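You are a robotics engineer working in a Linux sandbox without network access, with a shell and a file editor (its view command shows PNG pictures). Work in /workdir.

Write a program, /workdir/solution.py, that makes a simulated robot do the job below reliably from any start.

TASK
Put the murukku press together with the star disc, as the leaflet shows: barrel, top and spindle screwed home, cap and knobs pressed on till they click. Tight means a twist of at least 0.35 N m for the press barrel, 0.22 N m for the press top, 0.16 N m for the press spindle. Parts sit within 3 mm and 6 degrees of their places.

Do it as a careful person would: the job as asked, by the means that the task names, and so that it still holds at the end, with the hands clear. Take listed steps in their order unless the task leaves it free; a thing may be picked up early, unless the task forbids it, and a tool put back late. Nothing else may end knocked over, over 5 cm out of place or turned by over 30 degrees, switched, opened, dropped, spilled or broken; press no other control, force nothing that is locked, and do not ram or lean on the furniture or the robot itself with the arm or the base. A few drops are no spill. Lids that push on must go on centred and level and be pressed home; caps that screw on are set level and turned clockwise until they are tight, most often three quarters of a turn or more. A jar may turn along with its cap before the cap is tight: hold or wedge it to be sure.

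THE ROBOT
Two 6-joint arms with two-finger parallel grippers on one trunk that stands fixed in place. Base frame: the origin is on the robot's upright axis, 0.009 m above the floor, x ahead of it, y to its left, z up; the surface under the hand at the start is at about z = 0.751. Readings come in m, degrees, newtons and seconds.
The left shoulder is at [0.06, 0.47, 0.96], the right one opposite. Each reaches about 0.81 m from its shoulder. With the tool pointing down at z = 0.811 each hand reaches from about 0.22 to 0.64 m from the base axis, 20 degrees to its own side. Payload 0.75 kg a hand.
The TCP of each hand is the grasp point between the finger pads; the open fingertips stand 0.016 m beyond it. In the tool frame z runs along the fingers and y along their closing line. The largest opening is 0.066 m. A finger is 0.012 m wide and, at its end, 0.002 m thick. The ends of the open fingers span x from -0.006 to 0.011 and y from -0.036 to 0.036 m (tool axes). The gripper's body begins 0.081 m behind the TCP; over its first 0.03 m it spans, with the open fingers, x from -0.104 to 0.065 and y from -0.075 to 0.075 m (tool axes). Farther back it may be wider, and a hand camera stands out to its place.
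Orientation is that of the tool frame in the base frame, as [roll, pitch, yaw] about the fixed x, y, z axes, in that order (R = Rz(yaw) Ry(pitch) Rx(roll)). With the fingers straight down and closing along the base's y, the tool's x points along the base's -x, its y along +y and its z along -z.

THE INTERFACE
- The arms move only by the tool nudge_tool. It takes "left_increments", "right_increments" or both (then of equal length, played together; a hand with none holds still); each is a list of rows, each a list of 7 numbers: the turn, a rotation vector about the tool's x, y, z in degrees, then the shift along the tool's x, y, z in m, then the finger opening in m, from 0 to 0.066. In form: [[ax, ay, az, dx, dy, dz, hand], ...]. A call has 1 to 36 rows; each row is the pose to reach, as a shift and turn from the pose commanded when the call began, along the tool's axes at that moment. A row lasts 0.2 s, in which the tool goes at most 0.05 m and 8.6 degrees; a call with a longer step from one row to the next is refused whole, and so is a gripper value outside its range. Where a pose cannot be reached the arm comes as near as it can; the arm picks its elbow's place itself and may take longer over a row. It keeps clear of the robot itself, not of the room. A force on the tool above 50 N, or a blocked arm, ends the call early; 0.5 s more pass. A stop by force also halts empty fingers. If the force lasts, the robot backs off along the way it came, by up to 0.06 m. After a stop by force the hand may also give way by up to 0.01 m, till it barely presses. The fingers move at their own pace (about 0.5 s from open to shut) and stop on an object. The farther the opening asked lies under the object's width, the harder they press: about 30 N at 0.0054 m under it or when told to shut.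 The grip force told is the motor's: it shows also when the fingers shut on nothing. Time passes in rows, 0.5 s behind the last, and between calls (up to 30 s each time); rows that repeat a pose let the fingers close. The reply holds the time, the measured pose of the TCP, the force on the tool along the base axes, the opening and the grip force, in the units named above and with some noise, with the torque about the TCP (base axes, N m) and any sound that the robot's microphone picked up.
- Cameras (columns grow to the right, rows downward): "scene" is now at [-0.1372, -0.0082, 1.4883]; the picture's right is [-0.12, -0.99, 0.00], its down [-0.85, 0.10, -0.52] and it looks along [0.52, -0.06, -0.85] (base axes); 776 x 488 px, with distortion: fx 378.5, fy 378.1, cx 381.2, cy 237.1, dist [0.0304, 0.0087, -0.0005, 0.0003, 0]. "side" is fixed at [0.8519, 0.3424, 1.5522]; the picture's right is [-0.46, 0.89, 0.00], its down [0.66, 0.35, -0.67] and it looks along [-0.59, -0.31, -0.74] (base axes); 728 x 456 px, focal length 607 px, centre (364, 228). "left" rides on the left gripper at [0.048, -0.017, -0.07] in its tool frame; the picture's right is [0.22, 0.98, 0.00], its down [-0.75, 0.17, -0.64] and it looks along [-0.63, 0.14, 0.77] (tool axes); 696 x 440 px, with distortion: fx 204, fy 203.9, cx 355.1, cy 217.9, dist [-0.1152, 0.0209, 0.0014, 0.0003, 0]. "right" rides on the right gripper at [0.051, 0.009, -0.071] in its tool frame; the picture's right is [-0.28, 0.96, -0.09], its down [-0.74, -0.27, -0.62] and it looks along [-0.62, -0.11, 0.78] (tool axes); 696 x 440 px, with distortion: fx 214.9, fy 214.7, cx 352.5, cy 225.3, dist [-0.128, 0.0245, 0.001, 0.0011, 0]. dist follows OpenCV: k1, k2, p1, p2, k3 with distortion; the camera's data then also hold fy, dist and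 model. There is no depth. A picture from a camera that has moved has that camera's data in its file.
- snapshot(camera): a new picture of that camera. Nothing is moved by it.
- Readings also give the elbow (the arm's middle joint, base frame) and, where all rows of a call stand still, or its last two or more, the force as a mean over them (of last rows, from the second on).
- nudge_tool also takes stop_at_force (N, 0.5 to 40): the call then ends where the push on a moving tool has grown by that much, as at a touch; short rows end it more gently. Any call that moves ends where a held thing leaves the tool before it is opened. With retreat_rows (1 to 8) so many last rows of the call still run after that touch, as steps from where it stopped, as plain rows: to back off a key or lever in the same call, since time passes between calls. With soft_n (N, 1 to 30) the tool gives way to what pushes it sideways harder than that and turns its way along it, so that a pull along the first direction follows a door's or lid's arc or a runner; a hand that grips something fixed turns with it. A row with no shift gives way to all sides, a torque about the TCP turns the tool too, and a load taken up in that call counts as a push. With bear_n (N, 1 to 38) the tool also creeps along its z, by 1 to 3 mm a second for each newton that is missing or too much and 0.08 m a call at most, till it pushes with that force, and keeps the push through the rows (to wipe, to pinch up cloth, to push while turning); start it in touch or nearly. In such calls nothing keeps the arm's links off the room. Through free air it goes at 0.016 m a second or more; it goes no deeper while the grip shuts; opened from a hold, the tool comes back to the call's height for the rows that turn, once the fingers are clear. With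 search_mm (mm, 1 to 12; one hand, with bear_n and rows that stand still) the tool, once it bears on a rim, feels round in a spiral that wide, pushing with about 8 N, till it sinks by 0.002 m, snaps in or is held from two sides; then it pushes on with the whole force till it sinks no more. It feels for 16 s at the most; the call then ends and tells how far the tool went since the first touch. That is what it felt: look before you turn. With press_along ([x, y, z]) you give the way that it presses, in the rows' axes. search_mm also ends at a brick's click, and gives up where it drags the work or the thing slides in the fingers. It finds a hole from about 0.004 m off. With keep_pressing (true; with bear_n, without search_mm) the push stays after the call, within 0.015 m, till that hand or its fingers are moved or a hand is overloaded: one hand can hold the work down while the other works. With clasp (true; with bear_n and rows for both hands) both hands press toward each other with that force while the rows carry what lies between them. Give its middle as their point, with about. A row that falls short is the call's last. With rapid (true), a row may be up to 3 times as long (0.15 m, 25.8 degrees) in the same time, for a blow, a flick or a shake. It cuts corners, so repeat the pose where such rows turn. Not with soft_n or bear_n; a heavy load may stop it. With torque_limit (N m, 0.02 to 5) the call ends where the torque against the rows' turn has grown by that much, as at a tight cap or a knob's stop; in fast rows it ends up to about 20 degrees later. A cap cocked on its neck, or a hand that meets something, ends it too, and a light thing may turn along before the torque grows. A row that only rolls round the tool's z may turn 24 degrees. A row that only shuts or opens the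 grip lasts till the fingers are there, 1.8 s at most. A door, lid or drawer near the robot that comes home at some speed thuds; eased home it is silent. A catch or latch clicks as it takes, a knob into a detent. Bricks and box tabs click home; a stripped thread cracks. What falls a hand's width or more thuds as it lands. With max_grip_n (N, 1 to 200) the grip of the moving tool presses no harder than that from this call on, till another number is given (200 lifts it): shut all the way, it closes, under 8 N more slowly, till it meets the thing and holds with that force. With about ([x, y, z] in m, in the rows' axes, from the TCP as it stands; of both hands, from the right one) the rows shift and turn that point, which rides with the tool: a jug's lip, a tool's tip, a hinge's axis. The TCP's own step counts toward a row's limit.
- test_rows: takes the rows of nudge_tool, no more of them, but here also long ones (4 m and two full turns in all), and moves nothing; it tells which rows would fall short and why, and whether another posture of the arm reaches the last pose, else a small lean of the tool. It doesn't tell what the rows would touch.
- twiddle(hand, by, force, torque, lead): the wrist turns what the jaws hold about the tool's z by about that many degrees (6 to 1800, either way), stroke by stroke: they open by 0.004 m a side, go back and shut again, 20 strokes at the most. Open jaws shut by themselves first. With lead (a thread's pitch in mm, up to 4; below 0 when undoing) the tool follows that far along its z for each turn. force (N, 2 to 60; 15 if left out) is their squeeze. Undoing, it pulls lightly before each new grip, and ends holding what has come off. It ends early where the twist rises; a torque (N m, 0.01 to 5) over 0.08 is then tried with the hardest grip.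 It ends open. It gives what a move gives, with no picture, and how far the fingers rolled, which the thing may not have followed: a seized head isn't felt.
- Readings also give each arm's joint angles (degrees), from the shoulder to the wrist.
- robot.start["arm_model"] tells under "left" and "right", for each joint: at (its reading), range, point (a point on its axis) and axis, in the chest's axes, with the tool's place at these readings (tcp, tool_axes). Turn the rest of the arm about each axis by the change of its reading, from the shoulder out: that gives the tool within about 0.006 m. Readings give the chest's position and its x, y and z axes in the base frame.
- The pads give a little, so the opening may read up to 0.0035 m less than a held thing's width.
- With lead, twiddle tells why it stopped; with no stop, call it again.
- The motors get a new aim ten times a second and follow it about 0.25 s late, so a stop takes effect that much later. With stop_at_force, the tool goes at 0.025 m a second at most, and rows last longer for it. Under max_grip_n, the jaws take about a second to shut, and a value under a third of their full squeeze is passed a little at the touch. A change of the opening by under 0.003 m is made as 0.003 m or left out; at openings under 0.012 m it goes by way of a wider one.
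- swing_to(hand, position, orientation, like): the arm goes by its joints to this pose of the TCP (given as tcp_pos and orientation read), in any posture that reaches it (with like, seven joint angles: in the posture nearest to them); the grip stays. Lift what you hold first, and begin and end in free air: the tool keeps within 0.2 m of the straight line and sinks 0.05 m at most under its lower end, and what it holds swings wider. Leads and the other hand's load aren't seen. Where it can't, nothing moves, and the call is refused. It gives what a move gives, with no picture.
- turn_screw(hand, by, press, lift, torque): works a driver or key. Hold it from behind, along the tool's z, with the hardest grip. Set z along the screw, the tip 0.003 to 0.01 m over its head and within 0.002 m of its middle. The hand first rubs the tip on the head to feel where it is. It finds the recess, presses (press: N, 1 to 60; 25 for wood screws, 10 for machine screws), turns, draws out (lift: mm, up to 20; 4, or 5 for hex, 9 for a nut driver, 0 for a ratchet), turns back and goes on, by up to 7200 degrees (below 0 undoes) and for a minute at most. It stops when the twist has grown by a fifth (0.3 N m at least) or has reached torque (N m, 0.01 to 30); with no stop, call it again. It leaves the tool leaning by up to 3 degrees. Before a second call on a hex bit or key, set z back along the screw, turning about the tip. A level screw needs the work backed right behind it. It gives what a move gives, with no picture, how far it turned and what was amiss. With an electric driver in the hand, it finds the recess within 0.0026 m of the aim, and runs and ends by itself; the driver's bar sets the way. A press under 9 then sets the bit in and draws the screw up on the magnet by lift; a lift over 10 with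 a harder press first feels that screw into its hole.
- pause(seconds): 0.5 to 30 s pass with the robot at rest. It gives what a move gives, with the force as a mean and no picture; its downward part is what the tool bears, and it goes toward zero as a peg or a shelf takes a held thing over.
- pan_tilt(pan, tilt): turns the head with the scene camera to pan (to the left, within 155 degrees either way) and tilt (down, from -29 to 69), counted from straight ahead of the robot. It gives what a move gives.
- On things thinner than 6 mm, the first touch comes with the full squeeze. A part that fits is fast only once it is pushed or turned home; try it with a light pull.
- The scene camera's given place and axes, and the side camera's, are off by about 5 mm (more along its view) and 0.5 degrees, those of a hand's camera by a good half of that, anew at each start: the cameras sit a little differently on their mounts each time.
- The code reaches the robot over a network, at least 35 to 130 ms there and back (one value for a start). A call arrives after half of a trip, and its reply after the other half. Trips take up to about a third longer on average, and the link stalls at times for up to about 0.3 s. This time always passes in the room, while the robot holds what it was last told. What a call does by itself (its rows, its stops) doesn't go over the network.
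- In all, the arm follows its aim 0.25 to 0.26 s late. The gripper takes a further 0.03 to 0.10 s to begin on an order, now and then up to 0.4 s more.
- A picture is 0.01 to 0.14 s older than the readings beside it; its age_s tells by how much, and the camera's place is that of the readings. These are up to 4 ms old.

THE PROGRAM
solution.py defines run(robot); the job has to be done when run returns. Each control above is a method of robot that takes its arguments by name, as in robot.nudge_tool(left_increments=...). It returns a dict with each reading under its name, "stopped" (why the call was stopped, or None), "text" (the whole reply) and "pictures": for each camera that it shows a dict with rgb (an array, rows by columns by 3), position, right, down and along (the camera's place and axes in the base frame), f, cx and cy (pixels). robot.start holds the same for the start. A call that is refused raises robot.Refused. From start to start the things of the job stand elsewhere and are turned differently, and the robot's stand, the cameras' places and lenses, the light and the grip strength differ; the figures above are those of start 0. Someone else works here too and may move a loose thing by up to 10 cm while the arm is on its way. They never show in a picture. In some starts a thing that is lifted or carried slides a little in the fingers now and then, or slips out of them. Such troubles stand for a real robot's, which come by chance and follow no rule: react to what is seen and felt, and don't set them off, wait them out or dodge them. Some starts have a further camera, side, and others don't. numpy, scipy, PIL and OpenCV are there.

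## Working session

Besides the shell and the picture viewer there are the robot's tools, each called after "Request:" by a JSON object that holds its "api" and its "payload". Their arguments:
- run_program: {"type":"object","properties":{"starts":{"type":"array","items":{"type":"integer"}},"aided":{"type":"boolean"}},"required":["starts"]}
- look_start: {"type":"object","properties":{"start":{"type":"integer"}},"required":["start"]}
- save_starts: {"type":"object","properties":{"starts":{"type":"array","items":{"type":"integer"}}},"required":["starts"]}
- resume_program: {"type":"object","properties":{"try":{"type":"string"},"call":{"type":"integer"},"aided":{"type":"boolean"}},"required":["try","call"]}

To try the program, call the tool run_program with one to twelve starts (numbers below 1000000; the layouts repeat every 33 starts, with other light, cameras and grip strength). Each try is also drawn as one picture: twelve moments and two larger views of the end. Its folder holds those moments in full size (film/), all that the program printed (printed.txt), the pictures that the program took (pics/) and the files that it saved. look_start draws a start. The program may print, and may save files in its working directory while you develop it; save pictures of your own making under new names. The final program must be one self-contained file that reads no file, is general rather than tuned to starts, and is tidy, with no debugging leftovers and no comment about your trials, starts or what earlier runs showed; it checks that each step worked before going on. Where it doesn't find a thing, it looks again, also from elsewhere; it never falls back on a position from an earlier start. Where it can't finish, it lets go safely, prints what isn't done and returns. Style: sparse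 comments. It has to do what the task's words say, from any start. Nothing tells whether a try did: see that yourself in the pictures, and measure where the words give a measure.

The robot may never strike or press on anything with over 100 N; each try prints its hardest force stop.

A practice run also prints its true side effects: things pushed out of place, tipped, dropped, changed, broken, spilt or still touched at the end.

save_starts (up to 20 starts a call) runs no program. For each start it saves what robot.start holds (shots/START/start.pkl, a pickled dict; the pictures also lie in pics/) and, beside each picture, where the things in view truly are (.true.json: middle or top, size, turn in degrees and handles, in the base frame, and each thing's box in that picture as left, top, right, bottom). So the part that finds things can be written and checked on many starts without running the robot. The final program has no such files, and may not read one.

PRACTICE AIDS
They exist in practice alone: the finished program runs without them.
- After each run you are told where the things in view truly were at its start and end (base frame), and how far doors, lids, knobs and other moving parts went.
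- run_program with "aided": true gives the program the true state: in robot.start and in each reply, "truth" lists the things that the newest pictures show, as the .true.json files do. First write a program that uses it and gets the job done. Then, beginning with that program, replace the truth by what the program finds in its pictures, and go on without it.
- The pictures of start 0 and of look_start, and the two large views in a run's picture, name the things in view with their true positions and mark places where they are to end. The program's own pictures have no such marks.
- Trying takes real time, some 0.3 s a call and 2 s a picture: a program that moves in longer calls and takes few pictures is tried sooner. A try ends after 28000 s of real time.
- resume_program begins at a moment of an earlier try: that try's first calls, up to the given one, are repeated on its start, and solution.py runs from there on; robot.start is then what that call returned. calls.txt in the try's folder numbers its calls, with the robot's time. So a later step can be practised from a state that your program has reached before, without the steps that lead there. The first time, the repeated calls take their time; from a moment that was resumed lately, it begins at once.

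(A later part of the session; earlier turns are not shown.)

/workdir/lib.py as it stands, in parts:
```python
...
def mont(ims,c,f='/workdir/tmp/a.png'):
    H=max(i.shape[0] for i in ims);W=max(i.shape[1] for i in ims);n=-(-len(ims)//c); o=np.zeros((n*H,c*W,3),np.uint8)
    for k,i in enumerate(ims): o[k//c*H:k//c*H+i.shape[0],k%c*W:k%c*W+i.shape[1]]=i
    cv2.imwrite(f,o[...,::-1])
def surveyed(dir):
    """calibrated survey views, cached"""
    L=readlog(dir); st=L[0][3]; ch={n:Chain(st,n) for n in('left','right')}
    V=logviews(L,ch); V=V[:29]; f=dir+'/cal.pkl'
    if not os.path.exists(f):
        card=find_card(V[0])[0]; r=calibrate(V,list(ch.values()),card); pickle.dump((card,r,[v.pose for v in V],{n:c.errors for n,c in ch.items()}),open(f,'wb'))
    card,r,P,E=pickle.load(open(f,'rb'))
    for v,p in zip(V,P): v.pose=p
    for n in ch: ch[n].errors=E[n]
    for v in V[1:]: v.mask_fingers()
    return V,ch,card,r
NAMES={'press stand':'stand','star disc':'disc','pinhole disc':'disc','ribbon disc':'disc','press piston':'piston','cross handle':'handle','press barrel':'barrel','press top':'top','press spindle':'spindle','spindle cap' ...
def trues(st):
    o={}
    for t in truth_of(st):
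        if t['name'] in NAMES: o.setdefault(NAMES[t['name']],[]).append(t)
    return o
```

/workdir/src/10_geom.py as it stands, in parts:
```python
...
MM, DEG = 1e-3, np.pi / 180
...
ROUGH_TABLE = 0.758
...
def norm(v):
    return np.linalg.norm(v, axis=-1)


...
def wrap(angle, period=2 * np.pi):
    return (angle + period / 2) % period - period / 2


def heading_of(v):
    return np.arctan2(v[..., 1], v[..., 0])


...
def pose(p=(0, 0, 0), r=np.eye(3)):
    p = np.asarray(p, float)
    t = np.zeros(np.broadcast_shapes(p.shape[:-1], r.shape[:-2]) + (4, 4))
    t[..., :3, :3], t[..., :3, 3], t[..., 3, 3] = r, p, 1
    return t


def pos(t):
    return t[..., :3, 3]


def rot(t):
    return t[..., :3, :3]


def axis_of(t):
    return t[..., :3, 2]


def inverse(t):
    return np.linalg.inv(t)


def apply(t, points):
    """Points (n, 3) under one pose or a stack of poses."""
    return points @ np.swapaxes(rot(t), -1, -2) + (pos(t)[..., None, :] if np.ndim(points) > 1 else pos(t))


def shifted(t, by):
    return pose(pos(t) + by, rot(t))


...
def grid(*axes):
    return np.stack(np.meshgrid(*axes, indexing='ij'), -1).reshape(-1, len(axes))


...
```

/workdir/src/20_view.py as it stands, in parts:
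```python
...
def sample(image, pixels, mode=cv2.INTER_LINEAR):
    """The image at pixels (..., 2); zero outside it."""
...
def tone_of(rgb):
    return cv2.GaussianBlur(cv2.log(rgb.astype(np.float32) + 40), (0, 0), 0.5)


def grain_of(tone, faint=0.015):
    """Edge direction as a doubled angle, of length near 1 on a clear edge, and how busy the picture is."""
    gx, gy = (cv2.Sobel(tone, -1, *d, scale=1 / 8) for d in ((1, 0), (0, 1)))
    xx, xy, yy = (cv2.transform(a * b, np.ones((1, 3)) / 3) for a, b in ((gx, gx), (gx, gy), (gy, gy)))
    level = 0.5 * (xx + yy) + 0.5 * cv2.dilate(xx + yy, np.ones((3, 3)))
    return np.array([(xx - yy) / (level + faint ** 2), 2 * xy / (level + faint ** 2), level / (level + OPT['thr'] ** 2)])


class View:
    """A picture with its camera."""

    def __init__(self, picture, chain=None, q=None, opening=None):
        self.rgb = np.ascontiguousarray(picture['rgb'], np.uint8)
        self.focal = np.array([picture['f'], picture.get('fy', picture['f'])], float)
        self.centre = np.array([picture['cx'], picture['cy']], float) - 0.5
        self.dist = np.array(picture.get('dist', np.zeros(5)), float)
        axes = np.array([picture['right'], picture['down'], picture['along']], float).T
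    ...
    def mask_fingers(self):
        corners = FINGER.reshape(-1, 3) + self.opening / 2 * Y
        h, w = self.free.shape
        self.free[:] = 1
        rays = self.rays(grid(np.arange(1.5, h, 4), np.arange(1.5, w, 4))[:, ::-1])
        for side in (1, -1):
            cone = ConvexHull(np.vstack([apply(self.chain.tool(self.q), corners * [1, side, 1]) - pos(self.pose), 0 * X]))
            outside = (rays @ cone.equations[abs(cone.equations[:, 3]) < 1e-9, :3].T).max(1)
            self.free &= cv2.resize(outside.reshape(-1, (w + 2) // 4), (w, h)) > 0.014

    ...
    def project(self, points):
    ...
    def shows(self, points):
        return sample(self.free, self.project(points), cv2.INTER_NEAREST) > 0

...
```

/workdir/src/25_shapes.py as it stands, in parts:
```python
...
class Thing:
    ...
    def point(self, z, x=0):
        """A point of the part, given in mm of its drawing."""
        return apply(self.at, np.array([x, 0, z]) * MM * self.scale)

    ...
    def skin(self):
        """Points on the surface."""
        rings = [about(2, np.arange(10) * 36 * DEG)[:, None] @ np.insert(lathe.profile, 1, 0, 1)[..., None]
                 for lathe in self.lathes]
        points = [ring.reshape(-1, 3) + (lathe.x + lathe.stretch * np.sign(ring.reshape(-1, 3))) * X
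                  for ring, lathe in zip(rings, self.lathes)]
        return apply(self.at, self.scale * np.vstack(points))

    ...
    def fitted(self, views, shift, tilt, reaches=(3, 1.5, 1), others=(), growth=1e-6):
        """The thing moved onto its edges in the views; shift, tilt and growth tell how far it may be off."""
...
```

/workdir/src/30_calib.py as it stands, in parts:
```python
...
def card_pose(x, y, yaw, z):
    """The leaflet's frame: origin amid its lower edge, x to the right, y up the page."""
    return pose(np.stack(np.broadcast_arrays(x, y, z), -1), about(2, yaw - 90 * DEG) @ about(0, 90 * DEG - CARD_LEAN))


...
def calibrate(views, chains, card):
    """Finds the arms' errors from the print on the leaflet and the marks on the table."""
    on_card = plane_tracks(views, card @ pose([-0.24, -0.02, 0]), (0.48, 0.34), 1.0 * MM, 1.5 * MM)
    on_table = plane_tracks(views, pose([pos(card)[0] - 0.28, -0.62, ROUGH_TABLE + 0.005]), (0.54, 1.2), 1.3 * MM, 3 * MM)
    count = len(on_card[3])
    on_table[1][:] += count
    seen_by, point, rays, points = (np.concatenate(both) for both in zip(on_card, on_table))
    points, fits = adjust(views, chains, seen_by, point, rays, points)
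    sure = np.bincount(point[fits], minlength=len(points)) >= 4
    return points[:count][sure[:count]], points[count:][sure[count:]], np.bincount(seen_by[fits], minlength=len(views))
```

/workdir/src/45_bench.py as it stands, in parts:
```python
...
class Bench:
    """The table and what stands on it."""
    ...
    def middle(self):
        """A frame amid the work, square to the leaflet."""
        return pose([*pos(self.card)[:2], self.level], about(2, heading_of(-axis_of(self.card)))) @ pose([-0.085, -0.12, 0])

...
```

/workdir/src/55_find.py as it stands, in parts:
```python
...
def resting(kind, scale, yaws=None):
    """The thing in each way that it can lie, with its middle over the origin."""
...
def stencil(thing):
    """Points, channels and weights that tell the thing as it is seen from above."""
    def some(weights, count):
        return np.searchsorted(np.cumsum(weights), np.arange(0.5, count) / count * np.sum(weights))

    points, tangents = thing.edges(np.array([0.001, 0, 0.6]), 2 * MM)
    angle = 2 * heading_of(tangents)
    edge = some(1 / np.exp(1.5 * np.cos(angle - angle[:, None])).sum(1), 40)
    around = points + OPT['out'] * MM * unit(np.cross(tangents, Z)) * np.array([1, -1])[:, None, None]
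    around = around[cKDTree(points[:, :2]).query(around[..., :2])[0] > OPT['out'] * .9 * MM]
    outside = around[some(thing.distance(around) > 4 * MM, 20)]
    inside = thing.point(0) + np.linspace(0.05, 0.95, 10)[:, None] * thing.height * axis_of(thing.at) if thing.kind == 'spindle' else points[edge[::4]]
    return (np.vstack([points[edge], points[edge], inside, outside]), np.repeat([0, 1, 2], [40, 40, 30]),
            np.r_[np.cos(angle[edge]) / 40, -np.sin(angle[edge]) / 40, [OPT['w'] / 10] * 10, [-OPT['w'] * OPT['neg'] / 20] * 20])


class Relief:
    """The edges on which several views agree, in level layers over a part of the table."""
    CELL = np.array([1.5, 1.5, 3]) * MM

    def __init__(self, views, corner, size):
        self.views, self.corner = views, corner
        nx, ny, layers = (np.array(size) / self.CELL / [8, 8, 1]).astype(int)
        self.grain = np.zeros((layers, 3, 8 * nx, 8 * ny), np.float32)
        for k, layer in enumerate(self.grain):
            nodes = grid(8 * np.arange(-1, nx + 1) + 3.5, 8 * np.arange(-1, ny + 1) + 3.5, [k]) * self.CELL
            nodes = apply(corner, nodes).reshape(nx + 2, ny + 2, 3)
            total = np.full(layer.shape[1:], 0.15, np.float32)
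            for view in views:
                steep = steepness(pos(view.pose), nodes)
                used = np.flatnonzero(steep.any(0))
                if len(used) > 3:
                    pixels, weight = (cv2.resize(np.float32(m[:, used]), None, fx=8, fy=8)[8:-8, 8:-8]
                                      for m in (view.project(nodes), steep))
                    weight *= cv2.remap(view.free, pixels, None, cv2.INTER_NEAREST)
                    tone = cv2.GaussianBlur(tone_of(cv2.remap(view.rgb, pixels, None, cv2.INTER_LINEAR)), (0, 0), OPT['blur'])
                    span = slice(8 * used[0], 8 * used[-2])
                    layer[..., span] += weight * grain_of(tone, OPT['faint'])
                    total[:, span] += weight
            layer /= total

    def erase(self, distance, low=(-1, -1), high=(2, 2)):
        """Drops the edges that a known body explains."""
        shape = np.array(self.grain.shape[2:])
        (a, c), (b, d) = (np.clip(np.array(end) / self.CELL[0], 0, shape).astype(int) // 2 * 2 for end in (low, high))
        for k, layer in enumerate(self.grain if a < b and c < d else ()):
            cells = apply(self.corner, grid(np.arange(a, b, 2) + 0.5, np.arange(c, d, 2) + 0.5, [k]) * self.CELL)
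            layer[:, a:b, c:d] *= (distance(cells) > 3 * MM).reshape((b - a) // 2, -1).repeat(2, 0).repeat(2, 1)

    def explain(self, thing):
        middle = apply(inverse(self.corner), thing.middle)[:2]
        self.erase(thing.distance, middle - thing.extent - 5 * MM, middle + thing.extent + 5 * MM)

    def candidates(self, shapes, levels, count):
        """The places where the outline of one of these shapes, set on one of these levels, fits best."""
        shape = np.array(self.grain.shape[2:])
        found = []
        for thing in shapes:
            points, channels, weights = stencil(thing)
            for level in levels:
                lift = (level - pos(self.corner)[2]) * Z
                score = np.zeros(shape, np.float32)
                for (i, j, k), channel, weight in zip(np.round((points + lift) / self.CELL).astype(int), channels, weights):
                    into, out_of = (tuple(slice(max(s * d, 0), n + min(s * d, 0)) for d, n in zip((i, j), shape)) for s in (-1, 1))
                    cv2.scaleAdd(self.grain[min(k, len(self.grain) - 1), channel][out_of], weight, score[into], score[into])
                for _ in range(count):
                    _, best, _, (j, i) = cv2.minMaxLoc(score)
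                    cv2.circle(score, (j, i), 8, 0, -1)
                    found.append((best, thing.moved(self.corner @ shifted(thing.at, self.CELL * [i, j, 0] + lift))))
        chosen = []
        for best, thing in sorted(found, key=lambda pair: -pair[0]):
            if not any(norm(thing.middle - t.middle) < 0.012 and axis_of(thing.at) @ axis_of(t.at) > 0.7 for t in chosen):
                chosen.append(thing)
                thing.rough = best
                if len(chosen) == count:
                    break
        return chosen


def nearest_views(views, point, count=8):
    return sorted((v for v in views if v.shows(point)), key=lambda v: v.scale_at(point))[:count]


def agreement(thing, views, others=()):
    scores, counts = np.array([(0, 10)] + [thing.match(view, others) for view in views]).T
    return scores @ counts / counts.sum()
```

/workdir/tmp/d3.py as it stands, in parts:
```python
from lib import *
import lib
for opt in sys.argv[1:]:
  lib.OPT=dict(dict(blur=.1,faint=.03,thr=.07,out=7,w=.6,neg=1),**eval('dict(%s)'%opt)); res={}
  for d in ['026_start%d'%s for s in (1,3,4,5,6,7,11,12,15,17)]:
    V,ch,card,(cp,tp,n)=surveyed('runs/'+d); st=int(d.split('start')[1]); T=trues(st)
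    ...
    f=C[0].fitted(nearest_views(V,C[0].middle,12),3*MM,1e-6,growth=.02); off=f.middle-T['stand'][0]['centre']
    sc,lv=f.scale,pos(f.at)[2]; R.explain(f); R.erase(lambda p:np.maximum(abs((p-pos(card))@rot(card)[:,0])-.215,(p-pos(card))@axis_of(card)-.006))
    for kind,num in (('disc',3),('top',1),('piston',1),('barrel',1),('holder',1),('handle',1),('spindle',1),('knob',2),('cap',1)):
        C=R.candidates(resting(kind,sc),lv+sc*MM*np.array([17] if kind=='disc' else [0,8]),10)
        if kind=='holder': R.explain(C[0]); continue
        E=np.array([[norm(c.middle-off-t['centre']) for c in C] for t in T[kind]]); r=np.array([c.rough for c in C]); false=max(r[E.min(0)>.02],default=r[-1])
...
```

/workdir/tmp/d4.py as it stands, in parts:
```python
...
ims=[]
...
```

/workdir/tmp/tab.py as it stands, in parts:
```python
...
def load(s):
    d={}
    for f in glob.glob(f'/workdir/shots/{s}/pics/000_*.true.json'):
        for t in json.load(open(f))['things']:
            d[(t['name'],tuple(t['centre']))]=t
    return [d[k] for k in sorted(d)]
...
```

```bash
cd /workdir && python - <<'E'
s=open('tmp/d3.py').read()
s=s.replace("import lib\n","import lib\nims=[]\n").replace("(1,3,4,5,6,7,11,12,15,17)","(1,3,4,5,6,15)")
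s=s.replace("        if kind=='holder'","""        if kind=='spindle': im=np.uint8(255*R.grain[int((lv+.014-pos(R.corner)[2])/.003),2])[...,None].repeat(3,2); ims.append(im)
        if kind in('spindle','knob'):
            for c in C[:4]: a,b=(np.int32(apply(inverse(R.corner),c.point(z))[1::-1]/.0015) for z in (0,c.height/MM)); cv2.line(im,a,b,(255,0,0) if kind=='spindle' else (0,255,0))
        if kind=='holder'""")+"mont([i[::-1,::-1] for i in ims],2)"
open('tmp/d4.py','w').write(s)
E
./py tmp/d4.py neg=.6
```

```text
neg=.6 disc 1.11 1.36/1.43 top 1.52 1.69/1.86 piston 0.00 1.30/1.76 barrel 1.29 1.37/1.45 handle 1.06 1.07/1.51 spindle 0.00 0.00/0.93 knob 0.00 0.87/1.14 cap 1.44 1.68/2.01
```

View /workdir/tmp/a.png

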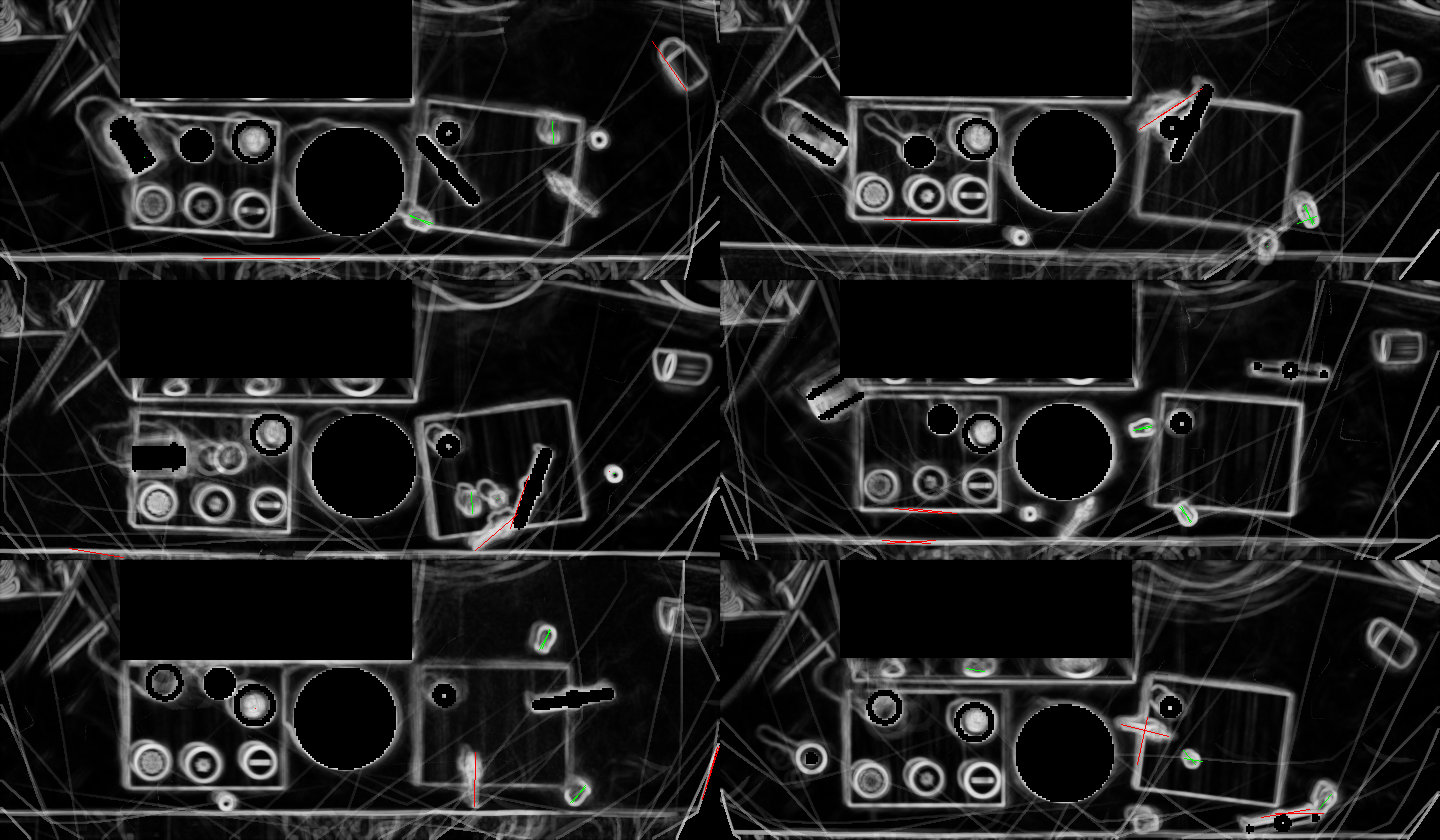

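```bash
cd /workdir && python - <<'E'
p='src/20_view.py'; s=open(p).read()
old=s[s.index("def grain_of"):s.index("class View")]
s=s.replace(old,'''def grain_of(tone, faint=0.015):
    """Edge direction as a doubled angle, of length near 1 on a clear edge, and how speckled the picture is."""
    gx, gy = (cv2.Sobel(tone, -1, *d, scale=1 / 8) for d in ((1, 0), (0, 1)))
    xx, xy, yy = (cv2.transform(a * b, np.ones((1, 3)) / 3) for a, b in ((gx, gx), (gx, gy), (gy, gy)))
    c, s, power = xx - yy, 2 * xy, xx + yy
    level = 0.5 * (power + cv2.dilate(power, np.ones((3, 3)))) + faint ** 2
    n = (OPT['n'],) * 2
    speckle = cv2.blur(power, n) - cv2.magnitude(cv2.blur(c, n), cv2.blur(s, n))
    return np.array([c / level, s / level, speckle / (speckle + OPT['thr'] ** 2)])


''')
s=s.replace("        self.free[:] = 1\n","        self.free = np.pad(np.ones((h - 6, w - 6), np.uint8), 3)\n")
open(p,'w').write(s)
p='src/55_find.py'; s=open(p).read()
old=s[s.index("    around = points + OPT"):s.index("class Relief")]
s=s.replace(old,'''    body = thing.middle + np.linspace(-0.45, 0.45, 12)[:, None] * thing.height * axis_of(thing.at)
    body = (body[:, None] + np.array([[-4 * MM], [0], [4 * MM]]) * rot(thing.at)[:, 0]).reshape(-1, 3)
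    if thing.kind != 'spindle': body = body[:0]
    return (np.vstack([points[edge], points[edge], body]), np.repeat([0, 1, 2], [40, 40, len(body)]),
            np.r_[np.cos(angle[edge]), -np.sin(angle[edge]), [OPT['w']] * len(body)] / 40)


''')
old=s[s.index("    def erase"):s.index("    def candidates")]
s=s.replace(old,'''    def erase(self, points):
        """Drops the edges over and under a body that is known."""
        outline = cv2.convexHull(np.int32(np.round(apply(inverse(self.corner), points) / self.CELL)[:, [1, 0]].copy()))
        keep = np.ones(self.grain.shape[2:], np.uint8)
        self.grain *= cv2.erode(cv2.fillConvexPoly(keep, outline, 0), np.ones((3, 3)))

''')
s=s.replace("cv2.GaussianBlur(tone_of(cv2.remap(view.rgb, pixels, None, cv2.INTER_LINEAR)), (0, 0), OPT['blur'])","tone_of(cv2.remap(view.rgb, pixels, None, cv2.INTER_LINEAR))")
open(p,'w').write(s)
p='src/30_calib.py'; s=open(p).read()
old=s[s.index("    sure = np.bincount"):]
s=s.replace(old,'''    sure = np.bincount(point[fits], minlength=len(points)) >= 4
    return points[:count][sure[:count]], points[count:][sure[count:]], np.bincount(seen_by[fits], minlength=len(views))


def card_through(points, card):
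    """The leaflet's pose, moved onto these points of its print."""
    for _ in range(3):
        off = (points - np.median(points, 0)) @ axis_of(card)
        near = points[abs(off - np.median(off)) < 0.012]
        normal = np.linalg.svd(near - near.mean(0), full_matrices=False)[2][2]
        card = card_pose(*pos(card)[:2], wrap(heading_of(normal), np.pi), ROUGH_TABLE)
        card = shifted(card, (near.mean(0) - pos(card)) @ axis_of(card) / axis_of(card)[0] * X)
    return card
''')
open(p,'w').write(s)
p='lib.py'; s=open(p).read(); s=s.replace("    return V,ch,card,r","    return V,ch,card_through(r[0],card),r"); open(p,'w').write(s)
for p in('tmp/d3.py','tmp/d4.py'):
    s=open(p).read()
    s=s.replace("blur=.1,faint=.03,thr=.07,out=7,w=.6,neg=1","faint=.03,thr=.05,w=1,n=3").replace("R.explain(f); R.erase(lambda p:np.maximum(abs((p-pos(card))@rot(card)[:,0])-.215,(p-pos(card))@axis_of(card)-.006))","R.explain=lambda t:R.erase(t.skin()); R.explain(f); R.erase(apply(card,grid([-.21,.21],[0,.5],[0])))")
    open(p,'w').write(s)
E
./py tmp/d3.py w=1 w=2 > tmp/o1 & ./py tmp/d3.py n=5,thr=.07 thr=.035 > tmp/o2; wait; cat tmp/o1 tmp/o2
```

```text
w=1 disc 1.32 1.36/1.86 top 1.76 1.97/2.32 piston 0.56 1.37/2.76 barrel 1.05 1.18/1.53 handle 1.09 1.19/1.77 spindle 0.83 1.12/1.22 knob 0.92 0.92/1.12 cap 1.45 1.78/2.19
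w=2 disc 1.32 1.36/1.86 top 1.76 1.97/2.32 piston 0.56 1.37/2.76 barrel 1.05 1.18/1.53 handle 1.09 1.19/1.77 spindle 0.77 0.94/1.15 knob 0.92 0.92/1.12 cap 1.44 1.78/2.19
n=5,thr=.07 disc 1.32 1.36/1.86 top 1.76 1.97/2.32 piston 0.56 1.37/2.76 barrel 1.05 1.18/1.53 handle 1.09 1.19/1.77 spindle 0.78 1.03/1.17 knob 0.92 0.92/1.12 cap 1.45 1.78/2.19
thr=.035 disc 1.32 1.36/1.86 top 1.76 1.97/2.32 piston 0.56 1.37/2.76 barrel 1.05 1.18/1.53 handle 1.09 1.19/1.77 spindle 0.87 1.12/1.21 knob 0.92 0.92/1.12 cap 1.45 1.78/2.19
```

```bash
cd /workdir && python - <<'E'
p='src/20_view.py'; s=open(p).read()
s=s.replace("    n = (OPT['n'],) * 2\n","").replace("cv2.blur(power, n) - cv2.magnitude(cv2.blur(c, n), cv2.blur(s, n))","cv2.blur(power, (3, 3)) - cv2.magnitude(cv2.blur(c, (3, 3)), cv2.blur(s, (3, 3)))").replace("OPT['thr']","0.04")
open(p,'w').write(s)
p='src/55_find.py'; s=open(p).read()
s=s.replace("OPT['faint']","0.03").replace("[OPT['w']] * len(body)","np.ones(len(body))")
s+='''

def hue(points, views):
    """Redness and yellowness at these points, against the leaflet's white."""
    tones = [np.log(sample(v.rgb, v.project(points[v.shows(points)])) + 20.0) - v.chain.white for v in views if v.chain]
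    return np.median(-np.diff(np.vstack(tones + [np.zeros(3)])), 0)


def balance_white(views, chains, card):
    paper = apply(card, grid(np.linspace(-0.19, 0.19, 16), np.linspace(0.02, 0.27, 12), [0]))
    for chain in chains:
        seen = np.vstack([sample(v.rgb, v.project(paper[v.shows(paper)])) for v in views if v.chain is chain])
        tones = np.log(seen[seen.max(1) < 250] + 20.0)
        chain.white = np.median(tones - tones[:, 1:2], 0)
'''
open(p,'w').write(s)
E
cat > tmp/d3.py <<'E'
from lib import *
for d in sys.argv[1:]:
    V,ch,card,(cp,tp,n)=surveyed('runs/026_start'+d); T=trues(int(d)); balance_white(V,ch.values(),card)
    bench=Bench(); bench.card=card; t0=time.process_time()
    R=Relief(V[1:],bench.middle@pose([-.19,-.56,-.018]),(.42,1.08,.125))
    C=R.candidates([t for s in np.arange(.9,1.12,.02) for t in resting('stand',s)],bench.level+np.arange(-15,19,3)*MM,1)
    f=C[0].fitted(nearest_views(V,C[0].middle,12),3*MM,1e-6,growth=.02); off=f.middle-T['stand'][0]['centre']
    sc,lv=f.scale,pos(f.at)[2]; R.erase(f.skin()); known=[f]; R.erase(apply(card,grid([-.21,.21],[0,.5],[0]))); rec=[]
    for kind,num in (('disc',3),('top',1),('piston',1),('barrel',1),('holder',1),('bottle cap',1),('handle',1),('cap',1),('knob',2),('spindle',1)):
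        C=R.candidates(resting(kind,sc),lv+sc*MM*np.array([17] if kind=='disc' else [0,8]),4+4*num); out=[]
        for c in C:
            vs=nearest_views(V,c.middle); f=c.fitted(vs,3*MM,4*DEG,others=known); P=f.skin(); P=f.middle+.6*(P-f.middle)
            e=min([norm(f.middle-off-t['centre']) for t in T.get(kind,[])] or [0])
            out.append((agreement(f,vs,known),c.rough,f,hue(P,vs),e))
        out.sort(key=lambda o:-o[0]-o[1]); k=0; rec.append((kind,[(a,r,f.at,f.middle,h,e) for a,r,f,h,e in out]))
        for a,r,f,h,e in out:
            if k<num and e<.008 and all(norm(f.middle-g.middle)>.015 for g in known): known.append(f); R.erase(f.skin()); k+=1
    pickle.dump(rec,open('tmp/rec%s.pkl'%d,'wb')); print(d,off/MM,'%.3f'%sc,T['stand'][0]['size'][0]/.15,time.process_time()-t0)
E
cat > tmp/d7.py <<'E'
from lib import *
R={d:dict(pickle.load(open('tmp/rec%d.pkl'%d,'rb'))) for d in (1,3,4,5,6,7,11,12,15,17)}
for kind in R[1]:
    H=np.array([o[4] for d in R for o in R[d][kind][:1] if o[5]<.008]); print(kind,'hue',H.min(0),H.max(0)); s=''
    for d in R:
        O=R[d][kind]; tr=[]
        for o in O:
            if o[5]<.008 and all(norm(o[3]-t[3])>.015 for t in tr): tr.append(o)
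        if kind in('holder','bottle cap'): tr=tr[:1]
        fa=[o for o in O if all(norm(o[3]-t[3])>.02 for t in tr)][:1]
        s+=' | '+(' '.join('%d+%d e%.0f'%(100*o[0],100*o[1],o[5]/MM) for o in tr[-1:]))+''.join(' / %d+%d'%(100*o[0],100*o[1])+(' h%.1f,%.1f'%tuple(o[4]) if not tr or o[0]+o[1]>.75*(tr[-1][0]+tr[-1][1]) else '') for o in fa)
    print(s)
E
./py tmp/d3.py 1 3 4 5 6 > tmp/o1 & ./py tmp/d3.py 7 11 12 15 17 > tmp/o2; wait; cat tmp/o1 tmp/o2; ./py tmp/d7.py
```

```text
1 [-1.81 -1.82  0.15] 1.051 1.0533333333333335 17.400908973
3 [ 3.82 -6.39 -2.48] 1.003 1.0066666666666666 17.741364004
4 [ 3.64 -3.72 -3.54] 1.012 1.0133333333333334 17.088887106
5 [ 6.8  -1.8  -7.19] 0.940 0.94 17.464767564999995
6 [ 1.33 -3.36 -1.4 ] 1.007 1.0066666666666666 17.782595216000004
7 [ 0.43 -2.75 -2.52] 0.971 0.9733333333333333 17.233353093
11 [0.43 0.39 3.03] 1.078 1.08 17.851997193000003
12 [-1.46  2.76 -2.76] 1.027 1.0266666666666666 17.111881022
15 [ 4.78 -4.67 -6.2 ] 0.949 0.9533333333333333 17.939835980000005
17 [ 1.65  0.32 -1.54] 0.959 0.96 17.30674758299999
disc hue [0.13 0.25] [0.26 0.85]
 | 74+54 e1 / 48+39 | 68+71 e2 / 37+35 | 72+75 e1 / 35+31 | 55+58 e2 / 46+34 | 53+52 e3 / 43+35 | 75+67 e1 / 39+34 | 46+40 e4 / 43+25 h-0.0,-0.0 | 76+77 e0 / 37+40 | 74+66 e3 / 47+34 | 76+67 e3 / 49+34
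top hue [0.17 0.49] [0.3  1.04]
 | 55+47 e2 / 27+18 | 57+53 e1 / 24+18 | 55+42 e1 / 34+19 | 54+46 e1 / 37+17 | 58+55 e1 / 30+21 | 51+47 e1 / 27+27 | 49+44 e1 / 31+17 | 53+49 e1 / 31+19 | 61+58 e2 / 43+21 | 58+53 e1 / 32+18
piston hue [-0.03 -0.05] [ 0.02 -0.02]
 | 58+65 e3 / 23+17 | 60+65 e2 / 23+22 | 13+20 e2 / 41+37 h0.0,-0.0 | 59+66 e1 / 8+20 | 58+62 e2 / 40+45 | 58+55 e2 / 21+24 | 63+59 e1 / 16+22 | 63+60 e2 / 17+21 | 64+68 e1 / 48+43 | 55+67 e1 / 26+17
barrel hue [0.14 0.52] [0.39 1.04]
 | 48+23 e3 / 12+14 | 49+27 e5 / 10+15 | 47+30 e1 / 23+19 | 44+20 e1 / 17+19 | 58+37 e2 / 9+15 | 46+22 e1 / 19+16 | 45+21 e3 / 19+15 | 46+28 e3 / 16+15 | 61+40 e1 / 33+19 | 44+30 e1 / 6+16
holder hue [0.13 0.12] [0.22 0.42]
 | 63+54 e0 / 17+15 | 68+50 e0 / 15+14 | 66+57 e0 / 25+25 | 70+56 e0 / 20+11 | 62+57 e0 / 11+15 | 70+53 e0 / 22+13 | 65+53 e0 / 19+12 | 67+53 e0 / 20+11 | 66+59 e0 / 23+12 | 68+54 e0 / 22+22
bottle cap hue [ 0.51 -0.37] [ 0.7  -0.11]
 | 43+34 e0 / 18+17 | 60+37 e0 / 16+21 | 57+34 e0 / 12+22 | 58+38 e0 / 31+20 | 56+33 e0 / 14+22 | 68+45 e0 / 16+25 | 40+28 e0 / 14+22 | 56+33 e0 / 19+19 | 49+35 e0 / 36+18 | 64+29 e0 / 23+21
handle hue [-0.04 -0.08] [-0.   -0.04]
 | 54+34 e2 / 30+17 | 55+37 e3 / 31+16 | 55+43 e1 / 26+18 | 47+24 e1 / 34+22 h0.2,0.4 | 54+30 e2 / 34+21 | 58+32 e1 / 31+20 | 49+38 e1 / 24+16 | 50+29 e2 / 24+20 | 47+23 e1 / 30+18 | 55+43 e1 / 24+19
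cap hue [-0.04 -0.07] [-0.01 -0.03]
 | 68+55 e4 / 28+26 | 72+57 e3 / 33+32 | 74+73 e2 | 78+52 e1 / 32+32 | 75+61 e1 / 30+33 | 74+61 e2 | 64+47 e1 / 15+27 | 47+43 e2 / 29+27 | 71+48 e1 / 24+27 | 72+58 e1
knob hue [0.25 0.  ] [0.38 0.26]
 | 36+28 e3 / 39+21 h0.2,0.5 | 61+35 e4 / 29+25 | 51+40 e1 / 23+26 | 35+35 e2 / 21+27 | 58+47 e2 / 23+25 | 53+33 e1 / 23+24 | 45+25 e2 / 28+20 | 51+34 e3 / 22+22 | 59+28 e0 / 31+30 | 38+33 e3 / 24+25
spindle hue [-0.02 -0.05] [ 0.01 -0.  ]
 | 22+55 e2 / 14+42 | 30+52 e3 / 14+40 | 20+60 e2 / 4+50 | 23+61 e1 / 4+48 | 25+56 e1 / 18+49 h0.0,-0.0 | 30+60 e0 / 14+49 | 34+74 e2 / 14+58 | 36+68 e3 / 24+50 | 32+60 e1 / 3+45 | 25+52 e2 / 3+47
```

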